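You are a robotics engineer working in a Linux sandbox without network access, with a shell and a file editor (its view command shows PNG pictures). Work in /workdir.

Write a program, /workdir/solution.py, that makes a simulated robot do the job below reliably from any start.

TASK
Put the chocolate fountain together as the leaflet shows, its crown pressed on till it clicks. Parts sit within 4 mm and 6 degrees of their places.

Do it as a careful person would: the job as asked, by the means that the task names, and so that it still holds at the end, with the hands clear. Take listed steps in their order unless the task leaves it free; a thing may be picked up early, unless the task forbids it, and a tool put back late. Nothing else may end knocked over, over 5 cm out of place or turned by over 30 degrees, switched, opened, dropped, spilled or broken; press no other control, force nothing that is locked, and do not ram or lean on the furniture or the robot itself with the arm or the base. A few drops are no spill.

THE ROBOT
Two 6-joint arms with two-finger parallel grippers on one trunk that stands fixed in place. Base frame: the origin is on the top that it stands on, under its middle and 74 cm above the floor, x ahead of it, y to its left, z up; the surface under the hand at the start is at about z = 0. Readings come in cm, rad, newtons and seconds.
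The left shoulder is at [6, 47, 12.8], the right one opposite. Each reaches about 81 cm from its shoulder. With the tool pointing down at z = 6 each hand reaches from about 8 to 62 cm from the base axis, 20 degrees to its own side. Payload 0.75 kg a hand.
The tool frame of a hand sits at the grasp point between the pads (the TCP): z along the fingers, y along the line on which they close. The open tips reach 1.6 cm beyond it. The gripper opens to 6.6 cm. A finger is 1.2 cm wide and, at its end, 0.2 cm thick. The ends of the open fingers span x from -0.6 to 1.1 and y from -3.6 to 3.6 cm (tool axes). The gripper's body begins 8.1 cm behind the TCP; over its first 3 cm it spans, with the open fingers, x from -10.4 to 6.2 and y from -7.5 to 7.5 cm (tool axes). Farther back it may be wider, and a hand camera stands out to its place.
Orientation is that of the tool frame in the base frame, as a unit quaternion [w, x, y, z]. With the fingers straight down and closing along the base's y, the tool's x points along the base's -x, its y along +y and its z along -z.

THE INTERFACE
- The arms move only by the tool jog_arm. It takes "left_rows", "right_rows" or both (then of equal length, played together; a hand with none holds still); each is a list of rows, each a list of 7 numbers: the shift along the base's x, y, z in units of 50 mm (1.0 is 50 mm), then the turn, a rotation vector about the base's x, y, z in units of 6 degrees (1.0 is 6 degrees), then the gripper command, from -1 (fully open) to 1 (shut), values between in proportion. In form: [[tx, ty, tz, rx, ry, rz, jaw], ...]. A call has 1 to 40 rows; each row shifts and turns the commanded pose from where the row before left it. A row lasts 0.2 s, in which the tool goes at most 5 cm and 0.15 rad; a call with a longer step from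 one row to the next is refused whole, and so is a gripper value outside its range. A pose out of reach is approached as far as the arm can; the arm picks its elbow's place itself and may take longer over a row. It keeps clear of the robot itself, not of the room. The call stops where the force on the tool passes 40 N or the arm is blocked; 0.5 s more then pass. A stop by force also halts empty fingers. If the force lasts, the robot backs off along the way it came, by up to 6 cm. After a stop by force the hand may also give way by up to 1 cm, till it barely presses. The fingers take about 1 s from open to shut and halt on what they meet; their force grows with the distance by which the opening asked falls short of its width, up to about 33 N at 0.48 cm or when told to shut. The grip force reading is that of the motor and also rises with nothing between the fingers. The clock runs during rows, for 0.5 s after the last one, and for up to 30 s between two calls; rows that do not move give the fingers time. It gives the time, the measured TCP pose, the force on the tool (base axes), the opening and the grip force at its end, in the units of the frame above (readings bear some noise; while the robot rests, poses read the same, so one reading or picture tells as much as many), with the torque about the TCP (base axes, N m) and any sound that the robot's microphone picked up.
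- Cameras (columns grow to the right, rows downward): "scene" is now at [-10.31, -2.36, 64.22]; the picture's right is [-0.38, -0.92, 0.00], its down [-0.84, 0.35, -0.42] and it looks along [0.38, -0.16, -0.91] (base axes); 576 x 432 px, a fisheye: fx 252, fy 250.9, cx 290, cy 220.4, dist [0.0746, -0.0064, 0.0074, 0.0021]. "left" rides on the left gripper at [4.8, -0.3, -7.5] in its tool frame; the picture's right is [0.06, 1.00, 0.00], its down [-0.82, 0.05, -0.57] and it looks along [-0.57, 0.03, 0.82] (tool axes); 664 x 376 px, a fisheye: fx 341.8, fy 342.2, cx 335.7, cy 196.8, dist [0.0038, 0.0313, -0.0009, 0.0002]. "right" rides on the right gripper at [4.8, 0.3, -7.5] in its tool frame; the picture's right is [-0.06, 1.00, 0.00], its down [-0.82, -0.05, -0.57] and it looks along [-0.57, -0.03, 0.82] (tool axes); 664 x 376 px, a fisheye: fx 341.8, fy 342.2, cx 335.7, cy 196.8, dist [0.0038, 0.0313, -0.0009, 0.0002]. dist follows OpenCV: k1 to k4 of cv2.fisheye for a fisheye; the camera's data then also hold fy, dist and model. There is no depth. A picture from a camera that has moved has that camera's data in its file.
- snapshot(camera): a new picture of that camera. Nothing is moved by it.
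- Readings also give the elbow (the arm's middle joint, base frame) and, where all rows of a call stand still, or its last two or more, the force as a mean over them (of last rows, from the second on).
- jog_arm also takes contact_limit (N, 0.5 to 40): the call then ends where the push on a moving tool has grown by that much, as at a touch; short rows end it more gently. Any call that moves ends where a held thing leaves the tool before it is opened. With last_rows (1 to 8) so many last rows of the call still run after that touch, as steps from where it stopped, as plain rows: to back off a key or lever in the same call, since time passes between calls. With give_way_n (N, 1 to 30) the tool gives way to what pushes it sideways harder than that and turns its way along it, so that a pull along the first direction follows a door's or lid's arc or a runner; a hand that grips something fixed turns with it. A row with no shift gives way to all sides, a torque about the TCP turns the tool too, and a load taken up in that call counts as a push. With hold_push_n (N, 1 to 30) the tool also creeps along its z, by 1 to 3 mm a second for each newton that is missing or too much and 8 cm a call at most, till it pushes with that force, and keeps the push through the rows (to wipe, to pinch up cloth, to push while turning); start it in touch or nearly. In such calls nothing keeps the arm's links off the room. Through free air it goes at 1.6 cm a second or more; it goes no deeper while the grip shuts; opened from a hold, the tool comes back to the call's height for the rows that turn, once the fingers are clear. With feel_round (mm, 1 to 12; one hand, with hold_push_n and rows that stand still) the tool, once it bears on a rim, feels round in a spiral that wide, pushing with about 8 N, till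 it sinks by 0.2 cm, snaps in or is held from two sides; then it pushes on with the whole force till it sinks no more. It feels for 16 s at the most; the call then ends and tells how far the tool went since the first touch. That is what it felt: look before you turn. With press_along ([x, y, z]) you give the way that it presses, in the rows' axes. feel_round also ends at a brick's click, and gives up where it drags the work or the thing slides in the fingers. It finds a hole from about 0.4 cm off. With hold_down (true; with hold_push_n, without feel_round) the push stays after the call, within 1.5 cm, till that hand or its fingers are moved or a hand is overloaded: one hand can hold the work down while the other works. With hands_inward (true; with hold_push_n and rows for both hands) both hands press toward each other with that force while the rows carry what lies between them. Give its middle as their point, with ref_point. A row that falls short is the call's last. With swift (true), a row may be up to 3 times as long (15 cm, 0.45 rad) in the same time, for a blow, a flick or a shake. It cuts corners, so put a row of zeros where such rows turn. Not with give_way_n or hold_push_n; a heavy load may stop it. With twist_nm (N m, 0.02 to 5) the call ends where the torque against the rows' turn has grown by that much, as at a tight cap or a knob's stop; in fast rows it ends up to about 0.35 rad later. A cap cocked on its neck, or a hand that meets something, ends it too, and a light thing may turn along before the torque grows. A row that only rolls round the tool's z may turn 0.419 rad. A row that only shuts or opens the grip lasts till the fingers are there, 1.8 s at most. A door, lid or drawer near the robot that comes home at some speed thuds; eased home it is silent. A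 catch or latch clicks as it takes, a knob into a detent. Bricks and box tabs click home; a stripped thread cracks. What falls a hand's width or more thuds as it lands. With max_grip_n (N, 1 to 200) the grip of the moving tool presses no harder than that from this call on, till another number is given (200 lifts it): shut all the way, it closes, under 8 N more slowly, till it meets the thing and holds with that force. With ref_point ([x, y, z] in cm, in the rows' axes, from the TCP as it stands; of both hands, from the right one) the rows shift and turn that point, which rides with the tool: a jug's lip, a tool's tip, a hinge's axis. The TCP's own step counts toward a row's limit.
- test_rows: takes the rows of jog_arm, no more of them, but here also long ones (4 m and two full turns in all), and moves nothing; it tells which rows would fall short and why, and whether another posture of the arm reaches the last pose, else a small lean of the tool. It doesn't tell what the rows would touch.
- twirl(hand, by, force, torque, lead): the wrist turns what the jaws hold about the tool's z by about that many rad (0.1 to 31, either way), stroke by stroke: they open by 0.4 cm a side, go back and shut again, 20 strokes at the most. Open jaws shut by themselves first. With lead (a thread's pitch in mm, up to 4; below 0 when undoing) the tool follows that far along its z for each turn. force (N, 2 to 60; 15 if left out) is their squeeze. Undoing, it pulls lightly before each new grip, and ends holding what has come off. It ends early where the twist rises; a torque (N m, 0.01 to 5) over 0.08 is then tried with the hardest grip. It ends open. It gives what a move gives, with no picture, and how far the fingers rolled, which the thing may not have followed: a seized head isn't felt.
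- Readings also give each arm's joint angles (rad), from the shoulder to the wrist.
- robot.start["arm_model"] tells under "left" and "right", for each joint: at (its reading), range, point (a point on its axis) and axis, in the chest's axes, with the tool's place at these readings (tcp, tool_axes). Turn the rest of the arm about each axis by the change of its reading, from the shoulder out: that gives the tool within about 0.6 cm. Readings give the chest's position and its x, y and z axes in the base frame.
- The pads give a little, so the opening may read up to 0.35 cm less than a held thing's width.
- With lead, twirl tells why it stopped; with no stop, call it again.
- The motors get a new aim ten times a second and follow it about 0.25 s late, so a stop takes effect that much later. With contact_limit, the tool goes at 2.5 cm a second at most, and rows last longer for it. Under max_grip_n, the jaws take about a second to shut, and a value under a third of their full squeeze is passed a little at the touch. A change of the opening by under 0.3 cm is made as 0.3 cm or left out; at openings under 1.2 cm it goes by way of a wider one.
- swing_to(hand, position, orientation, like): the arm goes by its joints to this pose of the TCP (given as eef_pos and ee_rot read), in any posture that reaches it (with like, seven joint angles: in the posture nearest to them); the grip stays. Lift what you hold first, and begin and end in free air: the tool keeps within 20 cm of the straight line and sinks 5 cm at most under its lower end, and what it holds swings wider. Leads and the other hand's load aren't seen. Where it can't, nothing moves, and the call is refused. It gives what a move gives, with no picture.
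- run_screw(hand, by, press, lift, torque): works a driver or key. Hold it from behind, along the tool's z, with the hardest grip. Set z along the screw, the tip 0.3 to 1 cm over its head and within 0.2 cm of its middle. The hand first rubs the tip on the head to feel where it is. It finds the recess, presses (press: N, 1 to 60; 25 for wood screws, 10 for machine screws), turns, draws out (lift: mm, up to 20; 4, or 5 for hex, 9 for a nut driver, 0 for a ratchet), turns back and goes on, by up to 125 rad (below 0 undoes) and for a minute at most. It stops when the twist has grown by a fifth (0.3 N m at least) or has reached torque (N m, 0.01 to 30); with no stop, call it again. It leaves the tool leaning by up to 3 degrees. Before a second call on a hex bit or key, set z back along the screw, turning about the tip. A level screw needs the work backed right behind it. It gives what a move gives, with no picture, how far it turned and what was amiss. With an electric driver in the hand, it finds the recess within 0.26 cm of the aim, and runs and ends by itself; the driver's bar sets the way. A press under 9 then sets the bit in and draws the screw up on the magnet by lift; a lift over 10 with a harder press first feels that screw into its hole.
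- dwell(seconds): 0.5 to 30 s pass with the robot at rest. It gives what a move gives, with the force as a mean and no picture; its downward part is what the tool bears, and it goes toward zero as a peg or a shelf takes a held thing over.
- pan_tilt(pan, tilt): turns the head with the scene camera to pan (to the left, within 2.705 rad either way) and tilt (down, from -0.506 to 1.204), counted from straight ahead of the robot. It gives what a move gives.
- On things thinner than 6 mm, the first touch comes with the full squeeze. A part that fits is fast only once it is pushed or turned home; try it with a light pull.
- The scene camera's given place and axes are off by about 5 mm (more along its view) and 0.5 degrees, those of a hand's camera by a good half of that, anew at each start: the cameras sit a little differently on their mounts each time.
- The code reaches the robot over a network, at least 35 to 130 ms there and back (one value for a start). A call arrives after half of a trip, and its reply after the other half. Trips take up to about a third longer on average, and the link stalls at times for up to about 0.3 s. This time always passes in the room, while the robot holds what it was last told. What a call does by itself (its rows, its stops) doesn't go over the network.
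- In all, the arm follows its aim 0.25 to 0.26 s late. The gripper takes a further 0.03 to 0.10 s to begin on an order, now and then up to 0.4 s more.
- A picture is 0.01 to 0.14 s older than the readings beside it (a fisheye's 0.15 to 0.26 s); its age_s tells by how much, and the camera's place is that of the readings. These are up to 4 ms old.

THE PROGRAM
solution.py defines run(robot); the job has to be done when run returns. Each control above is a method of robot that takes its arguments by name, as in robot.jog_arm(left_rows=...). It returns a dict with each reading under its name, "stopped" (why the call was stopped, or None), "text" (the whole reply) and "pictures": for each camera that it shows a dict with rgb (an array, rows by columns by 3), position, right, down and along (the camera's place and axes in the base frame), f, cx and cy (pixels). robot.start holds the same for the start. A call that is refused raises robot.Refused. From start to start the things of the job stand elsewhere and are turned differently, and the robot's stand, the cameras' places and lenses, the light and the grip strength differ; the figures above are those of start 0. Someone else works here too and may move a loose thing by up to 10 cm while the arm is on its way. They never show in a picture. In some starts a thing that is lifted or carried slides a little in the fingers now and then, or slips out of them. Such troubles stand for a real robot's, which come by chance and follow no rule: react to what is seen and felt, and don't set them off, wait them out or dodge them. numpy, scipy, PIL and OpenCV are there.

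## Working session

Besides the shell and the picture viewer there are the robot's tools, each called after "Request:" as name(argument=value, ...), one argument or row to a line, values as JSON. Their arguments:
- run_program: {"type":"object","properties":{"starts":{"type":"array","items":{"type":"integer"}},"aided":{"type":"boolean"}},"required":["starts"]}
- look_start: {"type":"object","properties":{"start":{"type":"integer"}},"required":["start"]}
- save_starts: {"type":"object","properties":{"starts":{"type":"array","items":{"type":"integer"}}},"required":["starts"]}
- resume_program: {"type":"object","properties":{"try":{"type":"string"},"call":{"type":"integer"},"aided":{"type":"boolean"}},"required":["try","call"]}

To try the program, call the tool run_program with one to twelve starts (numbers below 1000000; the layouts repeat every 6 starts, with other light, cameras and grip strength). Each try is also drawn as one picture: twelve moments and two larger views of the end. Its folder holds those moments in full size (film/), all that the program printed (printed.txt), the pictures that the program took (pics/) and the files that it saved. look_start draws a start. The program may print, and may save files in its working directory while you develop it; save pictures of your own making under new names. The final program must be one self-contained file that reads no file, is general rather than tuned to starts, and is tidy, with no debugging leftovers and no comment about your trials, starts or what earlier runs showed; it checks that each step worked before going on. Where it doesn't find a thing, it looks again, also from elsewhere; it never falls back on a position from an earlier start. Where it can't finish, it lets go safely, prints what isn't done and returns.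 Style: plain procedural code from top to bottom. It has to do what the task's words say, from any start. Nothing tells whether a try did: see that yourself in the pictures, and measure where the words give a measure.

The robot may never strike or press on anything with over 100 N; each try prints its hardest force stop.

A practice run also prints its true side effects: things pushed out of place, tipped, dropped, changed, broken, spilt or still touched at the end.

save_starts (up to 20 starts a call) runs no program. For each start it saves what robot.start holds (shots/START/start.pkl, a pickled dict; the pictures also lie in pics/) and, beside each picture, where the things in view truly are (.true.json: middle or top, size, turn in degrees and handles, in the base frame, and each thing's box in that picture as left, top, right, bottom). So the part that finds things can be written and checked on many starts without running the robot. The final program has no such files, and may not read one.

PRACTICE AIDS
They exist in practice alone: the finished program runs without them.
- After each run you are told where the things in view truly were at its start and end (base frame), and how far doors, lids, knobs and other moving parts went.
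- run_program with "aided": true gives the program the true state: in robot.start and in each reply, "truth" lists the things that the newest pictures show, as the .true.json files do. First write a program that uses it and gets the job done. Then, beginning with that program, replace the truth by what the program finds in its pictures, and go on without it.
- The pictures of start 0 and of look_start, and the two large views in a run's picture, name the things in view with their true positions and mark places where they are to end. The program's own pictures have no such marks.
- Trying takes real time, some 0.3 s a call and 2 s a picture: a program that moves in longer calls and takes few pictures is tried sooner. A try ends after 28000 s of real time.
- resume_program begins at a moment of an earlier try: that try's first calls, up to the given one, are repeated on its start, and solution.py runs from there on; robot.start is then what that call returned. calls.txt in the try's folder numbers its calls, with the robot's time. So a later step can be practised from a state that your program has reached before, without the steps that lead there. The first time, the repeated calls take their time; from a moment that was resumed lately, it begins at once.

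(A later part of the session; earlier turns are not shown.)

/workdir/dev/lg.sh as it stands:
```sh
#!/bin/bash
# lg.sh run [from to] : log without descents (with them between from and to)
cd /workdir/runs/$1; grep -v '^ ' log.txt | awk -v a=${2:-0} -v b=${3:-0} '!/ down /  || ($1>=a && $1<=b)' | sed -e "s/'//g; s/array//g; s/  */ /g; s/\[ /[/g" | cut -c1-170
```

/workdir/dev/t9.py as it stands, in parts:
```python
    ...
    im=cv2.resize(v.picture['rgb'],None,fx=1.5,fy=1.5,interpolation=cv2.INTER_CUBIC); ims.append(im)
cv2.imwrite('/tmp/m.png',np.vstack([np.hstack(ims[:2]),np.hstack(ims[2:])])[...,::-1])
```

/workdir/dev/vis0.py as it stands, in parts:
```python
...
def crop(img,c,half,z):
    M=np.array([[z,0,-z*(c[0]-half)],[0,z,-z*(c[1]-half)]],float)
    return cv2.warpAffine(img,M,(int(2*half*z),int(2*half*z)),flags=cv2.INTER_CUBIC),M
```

```bash
cd /workdir/dev; ./lg.sh 023_start1 | sed -n '/===== basin/,$p' | cut -c1-150
```

```text
36 ===== basin t=46
37 go left [6.94 25.12 9.4 ] heading 200 lean 35 room 3.6 slack 0.32 keys 2 top 20 way room 5.9
39 look left [basin] basin d=[-0.15 -0.06 0. ] tilt 0.3/0 
43 look left [basin] basin d=[-0.16 -0.1 0. ] tilt 0.2/0 
49 gripped 5.51 23.7 (([0.06, -0.01, 0.02]), ([0.01, -0.01, -0. ]))
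51 look left [basin] basin d=[-0.1 -0.1 -0.02] tilt 1.4/1 base d=[-0.24 -0.13 0. ] tilt 0.1/0 
52 go left [16.56 3.82 15.44] heading 248 lean 36 room 2.6 slack 0.18 keys 4 top 15 way room 3.6
58 look left [basin, base] basin d=[-0.32 -0.09 -0.16] tilt 0.7/1 base d=[-0.24 -0.12 0. ] tilt 0.1/0 
61 look left [basin, base] basin d=[-0.31 -0.1 -0.39] tilt 0.5/1 base d=[-0.27 -0.06 0.01] tilt 0.7/0 
71 lowered 7.0
74 look left [basin, base] basin d=[-0.35 -0.13 -0.29] tilt 0.6/0 
74 placed 6.71 [-0.09 -0.09 6.71] 0.56
74 ===== column t=83
75 go left [31.13 14.3 22.38] heading 200 lean 58 room 2.7 slack 0.15 keys 4 top 22 way room 4.2
77 look left [colum, basin, large, crown] colum d=[-0.24 -0.04 0. ] tilt 0.2/0 
83 look left [colum, basin, large, crown] colum d=[-0.19 -0.02 -0. ] tilt 0.2/0 
89 gripped 3.17 24.5 (([-0.03, -0.02, 0.18]), ([0. , -0. , 0.01]))
91 look left [colum, basin, large, crown] colum d=[-0.2 -0.07 -0.29] tilt 1.5/2 basin d=[-0.38 -0.08 -0.19] tilt 0.2/0 
92 go right [22.44 -0.59 18.02] heading 145 lean 85 room 4.1 slack 0.48 keys 2 top 34 way room 4.1
94 look right [basin] basin d=[-0.36 -0.01 -0.17] tilt 0.2/0 
95 go left [16.54 4.16 28.49] heading 248 lean 59 room 4.1 slack 0.30 keys 5 top 28 way room 2.8
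102 look right [basin] basin d=[-0.35 -0.01 -0.17] tilt 0.1/0 
102 look righto [colum] colum d=[-0.34 -0.07 0.05] tilt 1.0/1 basin d=[-0.28 -0.03 -0.17] tilt 0.2/0 
103 look left [colum, basin, large, mediu, small, crown] colum d=[-0.12 -0.1 -0.11] tilt 1.8/1 basin d=[-0.22 -0.06 -0.15] tilt 0.2/0 
108 look right [basin, base] basin d=[-0.26 -0.03 -0.13] tilt 0.3/0 
108 look righto [colum] colum d=[-0.29 -0.02 -0.22] tilt 0.6/1 basin d=[-0.26 -0.03 -0.13] tilt 0.3/0 
109 look left [colum, basin, large, mediu, small, crown] colum d=[-0.27 -0.02 -0.12] tilt 0.4/1 basin d=[-0.29 -0.04 -0.13] tilt 0.3/0 
119 caught 2.45
121 look right [basin] basin d=[-0.29 -0.02 -0.13] tilt 0.3/0 
121 look righto [colum] colum d=[-0.19 -0.13 -0.11] tilt 1.9/2 basin d=[-0.26 -0.03 -0.13] tilt 0.3/0 
122 look left [colum, basin, large, mediu, small, crown] colum d=[-0.18 -0.12 -0.17] tilt 2.0/2 basin d=[-0.32 -0.05 -0.13] tilt 0.3/0 
126 look right [basin, base] basin d=[-0.38 -0.06 -0.11] tilt 0.4/0 
126 look righto [colum] colum d=[-0.39 -0.05 -0.18] tilt 0.1/1 basin d=[-0.38 -0.06 -0.11] tilt 0.4/0 
127 look left [colum, basin, large, mediu, small, crown] colum d=[-0.25 -0.06 -0.17] tilt 0.3/1 basin d=[-0.36 -0.06 -0.1 ] tilt 0.4/0 
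143 lowered 0.49
144 go right [24. -50. 33.] heading 180 lean 0 room 19.7 slack 0.22 keys 2 top 33 way room 4.1
148 look left [colum, basin, large, mediu, small, crown] colum d=[-0.24 -0.03 -0.17] tilt 0.5/0 
148 placed 0.3 [0.01 -0.16 7.21] 0.47
148 ===== auger t=156
149 go left [31.14 25.75 25.74] heading 232 lean 55 room 6.5 slack 0.36 keys 2 top 28 way room 3.4
151 look left [auger, basin, crown] auger d=[-0.3 -0.12 -0. ] tilt 0.4/0 
158 look left [auger, basin] auger d=[-0.28 -0.09 0. ] tilt 0.5/0 
162 gripped 0.86 24.3 (([-0.08, 0.02, 0.2 ]), ([0.01, -0. , 0.01]))
164 look left [auger, basin] auger d=[-0.34 0.01 0.04] tilt 2.1/1 colum d=[-0.25 -0.01 -0.17] tilt 0.5/0 
165 go right [21.12 -2.07 32.62] heading 130 lean 85 room 9.9 slack 0.49 keys 2 top 34 way room 9.1
167 look right [colum, basin] colum d=[-0.31 0.01 -0.15] tilt 0.4/0 
168 go left [16.4 3.96 45.65] heading 240 lean 55 room 4.4 slack 0.32 keys 2 top 46 way room 1.6
174 look right [colum, basin] colum d=[-0.34 0.04 -0.15] tilt 0.2/0 
174 look righto [auger] auger d=[-0. -0.34 0.13] tilt 2.7/2 colum d=[-0.34 0.04 -0.15] tilt 0.2/0 
181 look right [colum, basin] colum d=[-0.34 0.04 -0.14] tilt 0.2/0 
181 look righto [auger] auger d=[0.02 -0.35 0.16] tilt 0.8/3 colum d=[-0.34 0.04 -0.14] tilt 0.2/0 
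192 look right [colum, basin] colum d=[-0.32 0.03 -0.12] tilt 0.2/0 
192 look righto [auger] auger d=[-0.53 -0.61 0.17] tilt 0.6/3 colum d=[-0.32 0.03 -0.12] tilt 0.2/0 
214 lowered -0.14
215 go right [24. -50. 33.] heading 180 lean 0 room 19.7 slack 0.22 keys 2 top 33 way room 4.0
219 look left [auger, basin, colum, large, mediu, small, crown] auger d=[-0.22 0.03 0.54] tilt 0.5/0 
219 placed 0.32 [0.05 -0.06 7.54] 0.5
219 ===== large tier t=231
220 go left [24. 50. 33.] heading 180 lean 0 room 21.4 slack 0.22 keys 2 top 33 way room 3.6
222 go right [20.6 -34.18 11.61] heading 136 lean 51 room 2.8 slack 0.50 keys 2 top 34 way room 5.4
224 look right [large, small, crown] large d=[-0.41 0.01 -0.03] tilt 0.4/0 
230 look right [large] large d=[-0.36 -0.04 -0.03] tilt 0.4/0 
235 gripped 4.86 24.2 (([0.18, -0.11, 0.1 ]), ([-0.01, 0. , -0.01]))
237 look right [large, small, crown] large d=[-0.33 -0.1 0. ] tilt 1.0/1 colum d=[-0.32 -0.1 -0.15] tilt 0.1/0 
238 go right [16.4 3. 32.81] heading 120 lean 51 room 1.5 slack 0.19 keys 5 top 33 way room 2.3
242 look right [large, basin, auger] large d=[-0.28 -0.07 -0.09] tilt 1.2/1 colum d=[-0.31 -0.11 -0.14] tilt 0.1/0 
250 look right [large, basin, colum, auger] large d=[-0.31 -0.16 0.05] tilt 0.7/1 colum d=[-0.37 0.05 -0.15] tilt 1.0/0 
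269 look right [large, colum, auger] large d=[-0.3 -0.03 -0.08] tilt 1.1/2 colum d=[-0.4 0.09 -0.16] tilt 1.0/0 
279 caught 6.74
281 look right [large, colum, auger] large d=[-0.37 0.03 -0.06] tilt 5.5/6 colum d=[-0.44 0.19 -0.16] tilt 1.0/0 
284 look right [large, colum, auger] large d=[-0.42 -0.01 -0.08] tilt 0.3/1 colum d=[-0.55 0.2 -0.16] tilt 1.0/0 
305 lowered 3.37
308 look right [large, basin] large d=[-0.29 0.01 -0.07] tilt 1.8/0 
308 placed 3.52 [-0.06 0.07 10.73] 1.76
308 ===== medium tier t=317
309 go right [0.61 -18.78 11.38] heading 152 lean 47 room 3.6 slack 0.07 keys 5 top 18 way room 0.3
311 look right [mediu] mediu d=[-0.52 0.11 0.01] tilt 0.2/0 
317 look right [mediu] mediu d=[-0.55 0.11 0.01] tilt 0.2/0 
323 gripped 4.43 23.8 (([0.03, -0.08, -0.06]), ([-0. , -0.01, 0. ]))
325 look right [mediu] mediu d=[-0.48 0.16 0.01] tilt 0.7/1 colum d=[-0.67 0.19 -0.16] tilt 1.0/0 
326 go right [16.51 3.06 32.62] heading 120 lean 47 room 3.0 slack 0.17 keys 4 top 37 way room 2.9
330 look right [mediu, basin, auger] mediu d=[-0.35 -0.05 -0.24] tilt 0.9/0 colum d=[-0.65 0.19 -0.16] tilt 1.0/0 
338 look right [mediu, basin, colum, auger] mediu d=[-0.33 -0.11 -0.15] tilt 0.5/1 colum d=[-0.57 0.24 -0.16] tilt 2.3/0 
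353 look right [mediu, basin, colum, auger] mediu d=[-0.32 -0.09 -0.15] tilt 0.6/1 colum d=[-0.61 0.26 -0.16] tilt 2.4/0 
361 caught 10.56
363 look right [mediu, basin, colum, auger] mediu d=[-0.35 -0.1 -0.32] tilt 5.0/5 colum d=[-0.59 0.08 -0.15] tilt 2.1/0 
366 look right [mediu, basin, colum, auger] mediu d=[-0.4 -0.08 -0.21] tilt 0.3/0 colum d=[-0.65 0.14 -0.15] tilt 1.9/0 
385 lowered 7.61
388 look right [mediu, basin, colum, auger] mediu d=[-1.27 0.96 0.68] tilt 0.5/0 
388 placed 8.45 [-0.98 1.08 15.67] 0.54
388 ===== small tier t=395
389 !! test_rows None ["right hand would fall short: row 4 (row 4: the arm would meet the robots body; short by 2.2 cm and 0.0 rad; no clear posture r
390 !! test_rows None ["right hand would fall short: row 5 (row 5: the arm would meet the robots body; short by 2.7 cm and 0.0 rad; no clear posture r
391 !! test_rows None ["right hand would fall short: row 4 (row 4: the arm would meet the robots body; short by 0.7 cm and 0.0 rad; no clear posture r
392 !! test_rows None ["right hand would fall short: row 5 (row 5: the arm would meet the robots body; short by 1.0 cm and 0.0 rad; no clear posture r
393 go right [2.19 -31.3 10.9 ] heading 200 lean 45 room 3.6 slack 0.16 keys 5 top 28 way room 0.9
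395 look right [small] small d=[-0.37 0.05 0.01] tilt 0.2/0 
401 look right [small] small d=[-0.43 0.04 0.01] tilt 0.1/0 
408 gripped 3.89 23.4 (([0.06, 0.08, 0.04]), ([0. , -0.01, -0. ]))
410 look right [small] small d=[-0.45 0.07 -0.04] tilt 1.0/1 colum d=[-0.58 0.05 -0.16] tilt 1.4/0 
410 TROUBLE the right hand finds no clear way
412 go right [16.68 3.02 32.1 ] heading 120 lean 45 room 4.5 slack 0.16 keys 4 top 32 way room 2.9
417 look right [small, basin, auger] small d=[-0.36 -0.07 -0.17] tilt 1.0/1 colum d=[-0.58 0.04 -0.15] tilt 1.4/0 
424 look right [small, basin, colum, auger] small d=[-0.3 -0.09 -0.34] tilt 0.2/1 colum d=[-0.62 0.1 -0.14] tilt 1.5/0 
446 lowered 11.28
449 look right [small, basin, colum, auger] small d=[-0.34 -0.14 -0.11] tilt 4.1/0 
449 placed 11.46 [-0.04 -0.23 18.7 ] 4.06
449 ===== crown t=459
450 go right [17.29 -17.3 9.43] heading 152 lean 35 room 4.6 slack 0.46 keys 4 top 31 way room 2.7
452 look right [crown, basin] crown d=[-0.28 -0.11 -0.07] tilt 0.3/0 
458 look right [crown] crown d=[-0.3 -0.02 -0.07] tilt 0.3/0 
462 gripped 5.08 24.2 (([0.06, -0.11, -0.01]), ([-0.01, 0. , -0.01]))
463 !! jog_arm stopped in row 6 (right hand): the held thing left the tool; the commanded pose is now the measured one [stopped in row 6 (right hand):
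463 TROUBLE the right arm was stopped: stopped in row 6 (right hand): the held thing left the tool; the commanded pose is now the measured one
466 go right [24. -50. 33.] heading 180 lean 0 room 19.7 slack 0.23 keys 2 top 33 way room 7.6
469 look scene [basin] 
469 look scene [crown] crown d=[-0.38 -0.06 -0.05] tilt 0.0/0 
469 found crown [16.42 -17.26 -0. ] score 0.91
470 go right [16.91 -17.52 9.45] heading 152 lean 35 room 4.6 slack 0.45 keys 2 top 34 way room 5.5
472 look right [crown] crown d=[-0.37 -0.01 -0.05] tilt 0.1/0 
477 look right [crown] crown d=[-0.38 0.06 -0.06] tilt 0.1/0 
482 gripped 5.04 24.0 (([0.06, -0.04, 0.04]), ([-0.01, 0. , 0.01]))
484 look right [crown] crown d=[-0.38 0.04 -0.11] tilt 1.2/1 colum d=[-0.52 0.11 -0.13] tilt 1.7/0 
485 go right [16.68 3.01 30.2 ] heading 120 lean 35 room 6.3 slack 0.11 keys 4 top 34 way room 2.4
490 look right [crown, basin, auger] crown d=[-0.4 -0.09 -0.29] tilt 4.4/2 colum d=[-0.52 0.11 -0.12] tilt 1.7/0 
493 look right [crown, basin, colum, auger, small] crown d=[-0.37 -0.1 -0.47] tilt 1.3/5 colum d=[-0.45 0.27 -0.11] tilt 1.8/0 
511 caught 16.45
513 look right [crown, basin, auger] crown d=[-0.32 -0.09 -0.27] tilt 0.6/1 colum d=[-0.45 0.17 -0.11] tilt 1.8/0 
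517 look right [crown, basin, auger] crown d=[-0.27 -0.1 -0.19] tilt 0.4/1 colum d=[-0.45 0.17 -0.1 ] tilt 1.8/0 
528 caught 16.58
530 look right [crown, basin, colum, auger, small] crown d=[-0.29 -0.02 -0.23] tilt 0.3/1 colum d=[-0.68 -0.05 -0.1 ] tilt 1.5/0 
535 look right [crown, basin, auger] crown d=[-0.31 -0.08 -0.18] tilt 0.5/1 colum d=[-0.68 -0.05 -0.09] tilt 1.5/0 
547 caught 16.72
549 look right [crown, basin, auger, small] crown d=[-0.27 -0.07 -0.12] tilt 0.5/0 colum d=[-0.68 -0.05 -0.09] tilt 1.5/0 
553 look right [crown, basin, auger] crown d=[-0.28 -0.11 -0.09] tilt 0.4/1 colum d=[-0.68 -0.05 -0.09] tilt 1.5/0 
561 caught 16.89
563 look right [crown, basin, colum, auger, small] crown d=[-0.21 -0.05 -0.12] tilt 0.5/0 colum d=[-0.68 -0. -0.09] tilt 1.3/0 
563 TROUBLE the crown doesnt go in
565 go right [16.47 2.94 30.44] heading 120 lean 38 room 6.4 slack 0.13 keys 2 top 30 way room 1.9
570 look right [crown, basin, colum, auger] crown d=[-0.24 -0.12 -0.17] tilt 0.6/1 colum d=[-0.63 -0.03 -0.08] tilt 1.3/0 
573 look right [crown, basin, auger] crown d=[-0.23 -0.02 -0.11] tilt 0.5/1 colum d=[-0.63 -0.03 -0.08] tilt 1.3/0 
591 lowered 15.57
592 press 10 15.55 t: 592.6
left_eef_pos: [24.08, 49.56, 34.36]
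left_ee_rot: [-0.004, 0.021, 0.999, -0.027]
left_contact_force: [0.2, 0.6, -0.2]
left_mean force: [0.09, 0.01, -0.12]
left_torque: [-0.01, -0.04, 0.06]
left_opening: 6.55
left_finger_force: 0.0
left_joint angles: [-0.195, -0.487, 0.0, 1.641, 0.056, 2.009, -0.215]
left_elbow: [-2.59, 45.29, 42.1]
right_eef_pos: [16.56, 3.31, 26.2]
right_ee_rot: [-0.292, 0.442, 0.822, 0.208]
right_contact_force: [2.9, 1.7, 10.2]
right_mean force: [2.96, 2.88, 8.32]
right_torque: [-0.14, 0.01, -0.01]
right_opening: 5.04
right_finger_force: 24.1
right_joint angles: [1.164, 0.195, 0.0, 1.375, 0.6, 1.119, 2.009]
right_elbow: [10.6, -36.3, 41.09]
right joints allow a turn about the tools z of: [1.047, -5.061]
chest position: [-0.0, -0.02, 12.81]
chest axes: [[1.0, 0.0, 0.0], [0.0, 1.0, 0.0], [0.0, 0.0, 1.0]]
head pan, tilt: [-0.002, 1.201]
593 !! jog_arm None [heard: snap]
593 press 20 15.39 t: 595.2
left_eef_pos: [24.08, 49.56, 34.36]
left_ee_rot: [-0.004, 0.021, 0.999, -0.027]
left_contact_force: [-0.4, 0.5, -0.2]
left_mean force: [-0.13, -0.08, -0.04]
left_torque: [-0.01, 0.0, 0.03]
left_opening: 6.55
left_finger_force: 0.1
left_joint angles: [-0.195, -0.487, 0.0, 1.641, 0.056, 2.009, -0.215]
left_elbow: [-2.59, 45.29, 42.1]
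right_eef_pos: [16.44, 3.48, 26.01]
right_ee_rot: [-0.302, 0.439, 0.815, 0.228]
right_contact_force: [2.4, 0.8, 21.4]
right_mean force: [2.36, 0.36, 17.15]
right_torque: [-0.12, 0.23, 0.0]
right_opening: 5.04
right_finger_force: 23.8
right_joint angles: [1.164, 0.176, 0.0, 1.429, 0.641, 1.052, 1.967]
right_elbow: [10.39, -36.81, 41.28]
right joints allow a turn about the tools z of: [1.047, -4.887]
chest position: [-0.0, -0.02, 12.81]
chest axes: [[1.0, 0.0, 0.0001], [0.0, 1.0, 0.0], [-0.0001, 0.0, 1.0]]
head pan, tilt: [-0.002, 1.201]
heard: snap
594 press 30 12.52 t: 597.8
left_eef_pos: [24.08, 49.56, 34.36]
left_ee_rot: [-0.004, 0.021, 0.999, -0.027]
left_contact_force: [0.8, 0.8, 0.0]
left_mean force: [0.04, -0.11, 0.02]
left_torque: [-0.01, 0.02, 0.0]
left_opening: 6.55
left_finger_force: 0.1
left_joint angles: [-0.195, -0.487, 0.0, 1.641, 0.056, 2.009, -0.215]
left_elbow: [-2.59, 45.29, 42.1]
right_eef_pos: [16.45, 3.74, 23.1]
right_ee_rot: [-0.307, 0.44, 0.81, 0.237]
right_contact_force: [2.6, -2.7, 30.1]
right_mean force: [2.41, -0.62, 21.61]
right_torque: [-0.35, 0.54, 0.16]
right_opening: 4.46
right_finger_force: 23.6
right_joint angles: [1.164, 0.182, 0.0, 1.527, 0.698, 0.953, 1.885]
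right_elbow: [10.52, -36.61, 41.22]
right joints allow a turn about the tools z of: [1.047, -4.887]
chest position: [-0.0, -0.02, 12.81]
chest axes: [[1.0, 0.0, 0.0001], [0.0, 1.0, 0.0001], [-0.0001, -0.0001, 1.0]]
head pan, tilt: [-0.002, 1.201]
597 look right [basin, auger] crown d=[-0.71 0.74 -3.13] tilt 0.0/0 MISSING [crown]
598 look right [basin, auger] crown d=[-0.71 0.74 -3.13] tilt 0.0/0 MISSING [crown]
599 look right [basin, auger] crown d=[-0.71 0.74 -3.13] tilt 0.0/0 MISSING [crown]
599 TROUBLE the crown is not where it should be
602 go right [24. -50. 33.] heading 180 lean 0 room 19.7 slack 0.23 keys 2 top 33 way room 3.7
605 look scene [basin] 
607 look scene [basin] 
609 look scene [basin] 
610 go left [7.57 22.34 32.91] heading 210 lean 30 room 17.2 slack 0.23 keys 2 top 35 way room 17.2
612 look left [basin, auger, mediu] 
613 go left [24. 50. 33.] heading 180 lean 0 room 21.4 slack 0.22 keys 2 top 33 way room 17.1
615 go left [25.57 17.34 32.91] heading 210 lean 30 room 15.0 slack 0.20 keys 2 top 33 way room 15.0
617 look left [basin] 
618 go left [24. 50. 33.] heading 180 lean 0 room 21.4 slack 0.22 keys 2 top 33 way room 15.1
620 go left [12.57 2.34 32.91] heading 210 lean 30 room 7.6 slack 0.12 keys 2 top 34 way room 6.4
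622 look left [basin, auger, mediu] 
622 look left [] crown d=[33.4 -24.5 -22.95] tilt 0.0/0 MISSING [crown]
623 go left [24. 50. 33.] heading 180 lean 0 room 21.4 slack 0.22 keys 2 top 33 way room 5.4
625 go right [7.6 -22.37 32.85] heading 150 lean 30 room 18.6 slack 0.21 keys 2 top 34 way room 18.6
627 look right [basin] 
628 go right [24. -50. 33.] heading 180 lean 0 room 19.7 slack 0.23 keys 2 top 33 way room 18.3
630 go right [25.6 -17.37 32.85] heading 150 lean 30 room 11.9 slack 0.21 keys 2 top 33 way room 11.9
632 look right [basin] 
633 go right [24. -50. 33.] heading 180 lean 0 room 19.7 slack 0.23 keys 2 top 33 way room 11.9
635 go right [12.6 -2.37 32.85] heading 150 lean 30 room 6.9 slack 0.10 keys 2 top 33 way room 6.9
637 look right [basin] 
637 look right [crown] crown d=[30.57 -3.53 -22.95] tilt 0.0/0 
637 found crown [47.17 -0.04 0. ] score 0.52
638 go right [24. -50. 33.] heading 180 lean 0 room 19.7 slack 0.23 keys 2 top 33 way room 6.1
639 Traceback (most recent call last):
<run_path>.Trouble: the crown could not be fitted

639 end t=656
```

```bash
cd /workdir/dev; cat > crop.py <<'E'
import sys,cv2,numpy as np
# crop.py run x0 y0 w h cols n n n ...   (in 1x pixels of the overlay pictures)
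run=sys.argv[1]; x0,y0,w,h,cols=map(int,sys.argv[2:7]); ims=[]
for n in sys.argv[7:]:
    tag='o' if n.endswith('o') else ''
    im=cv2.imread(f'/workdir/runs/{run}/v{int(n.rstrip("o")):04d}{tag}.jpg')[2*y0:2*(y0+h),2*x0:2*(x0+w)].copy()
    cv2.putText(im,n,(5,20),0,0.7,(0,255,255),2); ims.append(im)
while len(ims)%cols: ims.append(0*ims[0])
cv2.imwrite('/tmp/m.png',np.vstack([np.hstack(ims[k:k+cols]) for k in range(0,len(ims),cols)]))
E
python3 crop.py 023_start1 215 90 240 240 4 242 250 269 308 338 353 388 424 449 490 493 530
```

```text
(no output)
```

View /tmp/m.png

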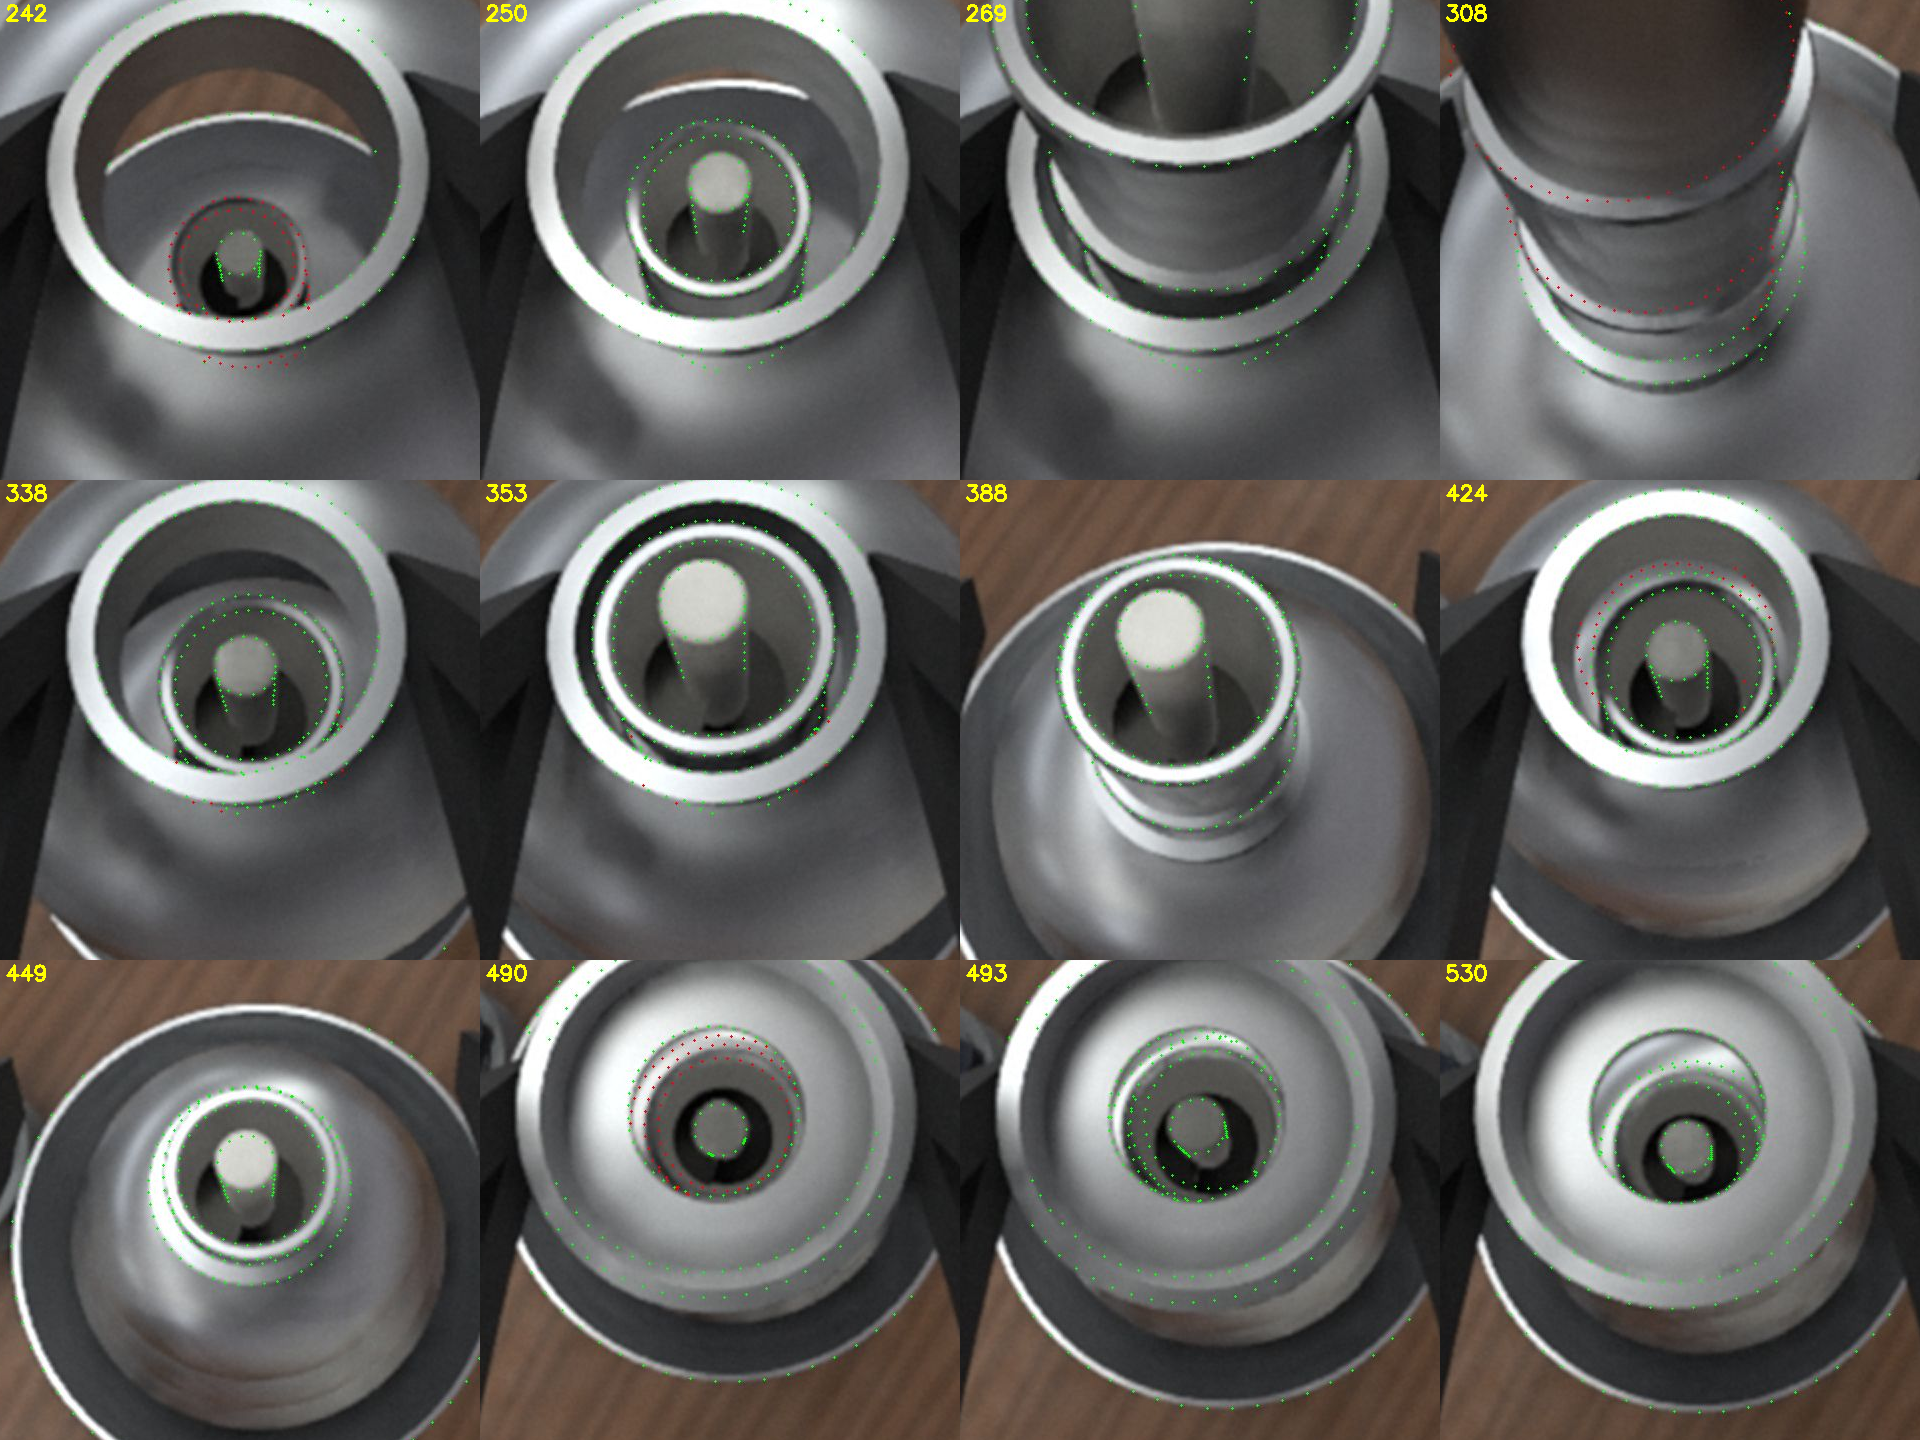

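```bash
cd /workdir/dev; python3 crop.py 023_start1 215 20 240 300 4 103 109 127 148 102o 126o 174o 192o
```

```text
(no output)
```

View /tmp/m.png

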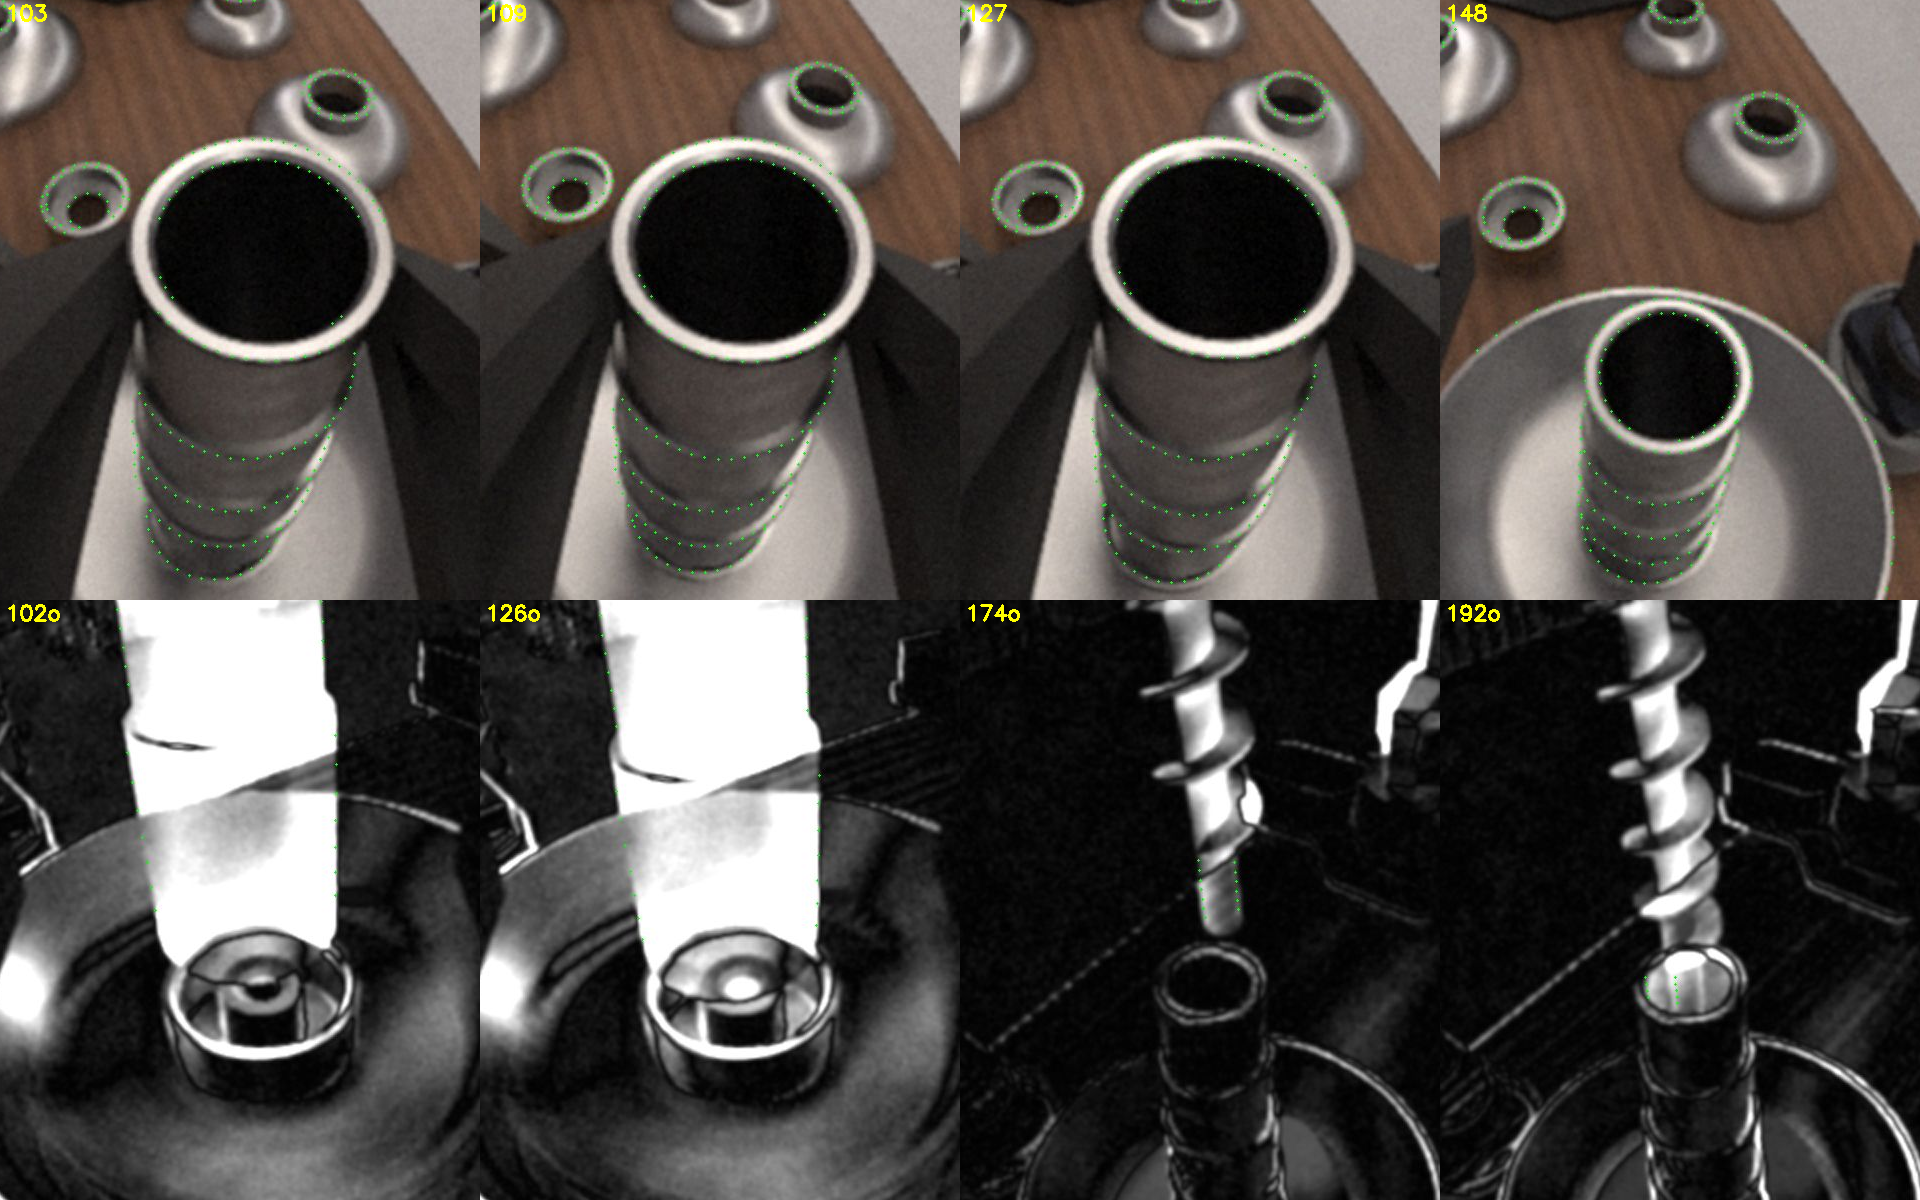

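```bash
cd /workdir/dev; for r in "109 119" "269 279" "284 305" "493 511" "573 591" "192 214"; do ./lg.sh 023_start1 $r | grep ' down ' | sed -e 's/down //; s/owed //; s/\] \[.*\] \([0-9.]*\) F/] \1/' ; echo; done | cut -c1-100
```

```text
109 [-0.2 -0.07 -1.04] 0.00 [-3.1, 3.2, -2.4]
110 [-0.23 0.1 -0.76] 0.06 [2.4, -2.7, -0.7]
111 [-0.14 0.08 -0.37] 0.04 [2.6, -3.4, -0.2]
112 [0.02 0.04 0. ] 0.00 [2.1, -3.1, -1.3]
112 [0.01 0.04 -1.25] 0.00 [2.1, -3.1, -1.3]
113 [0.09 0.03 -1. ] 0.03 [1.6, -2.2, -1.1]
114 [0.07 0.08 -0.85] 0.18 [1.8, -0.5, 0.1]
115 [0.12 0.31 -0.83] 0.46 [0.4, -1.5, 3.2]
116 [0.14 0.37 -0.83] 0.70 [-1.1, 0.5, 2.7]
117 [0.2 0.49 -0.84] 0.97 [-2.3, 2.8, 4.1]
118 [0.25 0.64 -0.84] 1.22 [-2.3, 3.6, 5.5]

269 [-0. 0.07 -0.45] 0.00 [-2.0, -4.3, -1.9]
270 [-0.08 0.06 -0.06] 0.00 [0.9, 2.9, 0.8]
271 [-0.09 0.05 -0.04] 0.00 [0.8, 1.8, -0.2]
272 [-0.07 -0.02 -0.03] 0.01 [1.3, 1.3, 1.4]
272 [-0.08 -0. -1.28] 0.00 [1.3, 1.3, 1.4]
273 [-0.05 -0.03 -0.93] 0.00 [0.3, 0.3, 1.7]
274 [0.06 -0.11 -0.93] 0.30 [1.4, -0.2, 4.6]
275 [0.05 -0.11 -0.9 ] 0.57 [0.3, 0.5, 6.1]
276 [0.04 -0.13 -0.86] 0.78 [-0.1, 0.6, 6.1]
277 [0.03 -0.15 -0.82] 0.99 [0.0, -1.7, 7.9]
278 [0.03 -0.18 -0.75] 1.17 [-0.5, -1.1, 9.5]

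284 [-0.05 -0.09 -0.86] 0.00 [3.2, 4.6, -1.3]
285 [0.01 0.04 -0.43] 0.00 [2.5, 5.4, -0.8]
286 [-0.07 -0.02 -0.22] 0.07 [2.9, 2.8, 0.3]
287 [-0.06 0.04 0.07] 0.00 [2.2, 2.7, 0.2]
287 [-0.07 0.05 -1.18] 0.00 [2.2, 2.7, 0.2]
288 [0.05 0.16 -0.74] 0.00 [2.1, 2.6, 0.5]
289 [0.05 0.03 -0.79] 0.34 [1.4, -0.1, 0.6]
290 [0.05 0.01 -0.75] 0.61 [-0.9, -2.9, 2.1]
291 [0.06 0.01 -0.64] 0.74 [0.2, -1.3, 4.3]
292 [0.02 -0.02 -0.39] 0.37 [0.1, -1.7, 2.5]
293 [-0.01 0.02 0.3 ] 0.00 [-0.3, -0.7, 2.0]
293 [-0.06 0.06 -2.95] 0.00 [-0.3, -0.7, 2.0]
294 [-0.08 0. -2.57] 0.82 [-0.2, -4.6, 9.2]
295 [-0.08 -0.03 -1.69] 0.09 [-0.9, -0.6, 3.4]
296 [-0.04 -0.03 -0.35] 0.00 [-0.4, -2.0, 7.8]
297 [-0.06 -0.06 -0.34] 0.27 [-1.2, -5.7, 12.3]
298 [-0.07 -0.08 -0.31] 0.52 [-1.8, -7.8, 13.2]
299 [-0.06 -0.13 -0.31] 0.76 [-1.3, -10.0, 14.3]
300 [-0.03 -0.15 -0.14] 0.42 [-1.3, -8.5, 15.3]
301 [-0.03 -0.16 -0.15] 0.57 [-2.1, -10.4, 17.2]
302 [-0.02 -0.17 -0.15] 0.73 [-2.8, -10.3, 16.4]
303 [-0.01 -0.18 -0.14] 0.87 [-2.3, -10.7, 17.4]
304 [0. -0.2 -0.15] 1.02 [-3.0, -11.5, 18.6]

493 [0.06 0.3 -0.77] 0.00 [2.0, 6.3, 1.8]
494 [-0.01 0.18 -0.14] 0.00 [0.9, 4.8, 2.4]
495 [-0.02 0.12 0.06] 0.00 [2.3, 6.1, 2.1]
496 [-0.03 0.17 0.12] 0.00 [2.5, 4.2, 0.4]
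497 [-0.01 0.1 0.15] 0.00 [3.0, 5.2, 1.2]
498 [0.04 0.09 0.15] 0.00 [0.3, 0.8, -1.0]
499 [0.09 0.06 0.15] 0.00 [-0.2, -2.4, -2.5]
500 [0.1 0.02 -0.15] 0.23 [-1.3, -5.4, -2.3]
501 [0.12 -0. -0.16] 0.39 [-0.3, 2.3, 1.4]
502 [0.13 -0.04 0.08] 0.15 [-0.1, 3.3, 2.6]
503 [0.12 -0.03 0.09] 0.05 [-0.3, 0.6, -0.2]
504 [0. -0.01 0.08] 0.01 [-0.2, 0.2, 0.4]
504 [-0.03 0. -0.97] 0.00 [-0.2, 0.2, 0.4]
505 [-0.01 0.05 -0.51] 0.00 [2.2, 4.0, 1.5]
506 [-0.03 -0.01 -0.44] 0.23 [2.3, 4.2, 5.5]
507 [-0.02 0.02 -0.44] 0.53 [3.1, 4.9, 5.8]
508 [0.01 -0.02 -0.39] 0.73 [2.0, 4.0, 6.4]
509 [0.05 -0.03 -0.39] 0.99 [2.4, 4.9, 7.2]
510 [0.05 -0.1 -0.28] 1.13 [1.6, 3.7, 7.7]

573 [-0.02 -0.01 -0.9 ] 0.00 [2.8, 6.6, 2.1]
574 [-0.04 0.08 -0.42] 0.00 [3.8, 6.6, 1.8]
575 [-0.04 0.21 -0.14] 0.03 [3.2, 5.6, 2.0]
576 [-0.06 0.11 0.1 ] 0.00 [2.5, 5.3, 1.9]
577 [-0.06 0.09 0.13] 0.00 [2.2, 5.0, 0.3]
578 [0.06 0.06 0.16] 0.00 [-0.9, -0.9, -0.9]
579 [0.07 0.07 0.16] 0.00 [-0.5, -2.6, -3.2]
580 [0.12 0. -0.16] 0.24 [-0.6, -3.8, -3.7]
581 [0.16 0.02 -0.28] 0.51 [-2.4, -4.1, -2.2]
582 [0.15 -0.02 -0.25] 0.71 [1.2, 3.2, 3.0]
583 [0.18 0.02 0.01] 0.32 [0.9, 3.9, 1.4]
584 [0.19 -0.01 -0.01] 0.33 [1.0, 2.7, 1.3]
585 [0.12 -0. -0.01] 0.34 [0.1, 2.1, 1.8]
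586 [0.02 -0.02 0.04] 0.15 [-0.1, 2.4, 2.1]
586 [0. -0.01 -1.01] 0.00 [-0.1, 2.4, 2.1]
587 [0. 0.03 -0.69] 0.00 [0.5, 3.1, 1.2]
588 [-0.17 -0.01 -0.36] 0.00 [0.7, 3.0, 2.1]
589 [-0.18 -0.02 -0.06] 0.00 [1.9, 3.5, 1.6]
589 [-0.19 -0.01 -0.56] 0.00 [1.9, 3.5, 1.6]
590 [-0.18 -0.04 -0.21] 0.05 [1.5, 4.0, 1.9]
591 [-0.2 -0.01 -0.07] 0.04 [2.6, 4.3, 2.0]

192 [0.61 0.59 -0.86] 0.00 [3.0, -4.9, 3.7]
193 [0.24 0.23 -0.85] 0.09 [2.6, -5.3, 2.5]
194 [0.11 0.05 -0.52] 0.08 [2.2, -5.1, 4.2]
195 [0.11 0.03 -0.09] 0.02 [3.5, -6.2, 3.1]
196 [0.11 0.03 0.04] 0.00 [2.4, -4.2, 4.0]
197 [0.08 -0.08 0.11] 0.00 [3.0, -5.0, 4.2]
198 [0.09 -0.08 0.11] 0.00 [3.8, -5.5, 3.4]
199 [0.03 -0.04 0.21] 0.00 [3.1, -4.6, 3.6]
199 [0.03 -0.04 -1.04] 0.00 [3.1, -4.6, 3.6]
200 [0.02 -0.06 -0.85] 0.05 [3.2, -4.2, 3.2]
201 [0.11 -0.16 -0.63] 0.07 [3.0, -4.1, 3.8]
202 [0.21 -0.04 -0.44] 0.09 [3.3, -3.9, 3.0]
203 [0.17 -0.08 0.16] 0.00 [0.9, -3.0, 2.1]
203 [0. -0.32 -12.44] 0.00 [0.9, -3.0, 2.1]
204 [-0.1 -0.22 -11.24] 0.00 [3.5, -3.0, 3.1]
205 [0.05 -0.09 -10.04] 0.00 [3.8, -4.9, 2.9]
206 [0.11 -0.11 -8.96] 0.06 [3.2, -3.4, 1.6]
207 [0.13 -0.05 -7.98] 0.14 [3.1, -4.4, 3.3]
208 [0.2 -0.13 -6.7 ] 0.03 [1.1, -2.2, 1.7]
209 [0.16 -0.16 -5.45] 0.00 [0.5, -1.0, 2.0]
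210 [0.12 -0.11 -4.23] 0.00 [0.8, -0.2, 2.1]
211 [0.12 -0.06 -2.92] 0.00 [1.9, -1.3, 2.0]
212 [0.07 -0.02 -1.55] 0.00 [0.4, -0.7, 3.0]
213 [0.08 -0.03 -0.1 ] 0.00 [0.7, -0.6, 2.1]
214 [0.1 -0.07 0.15] 0.00 [0.2, -2.0, 1.9]
```

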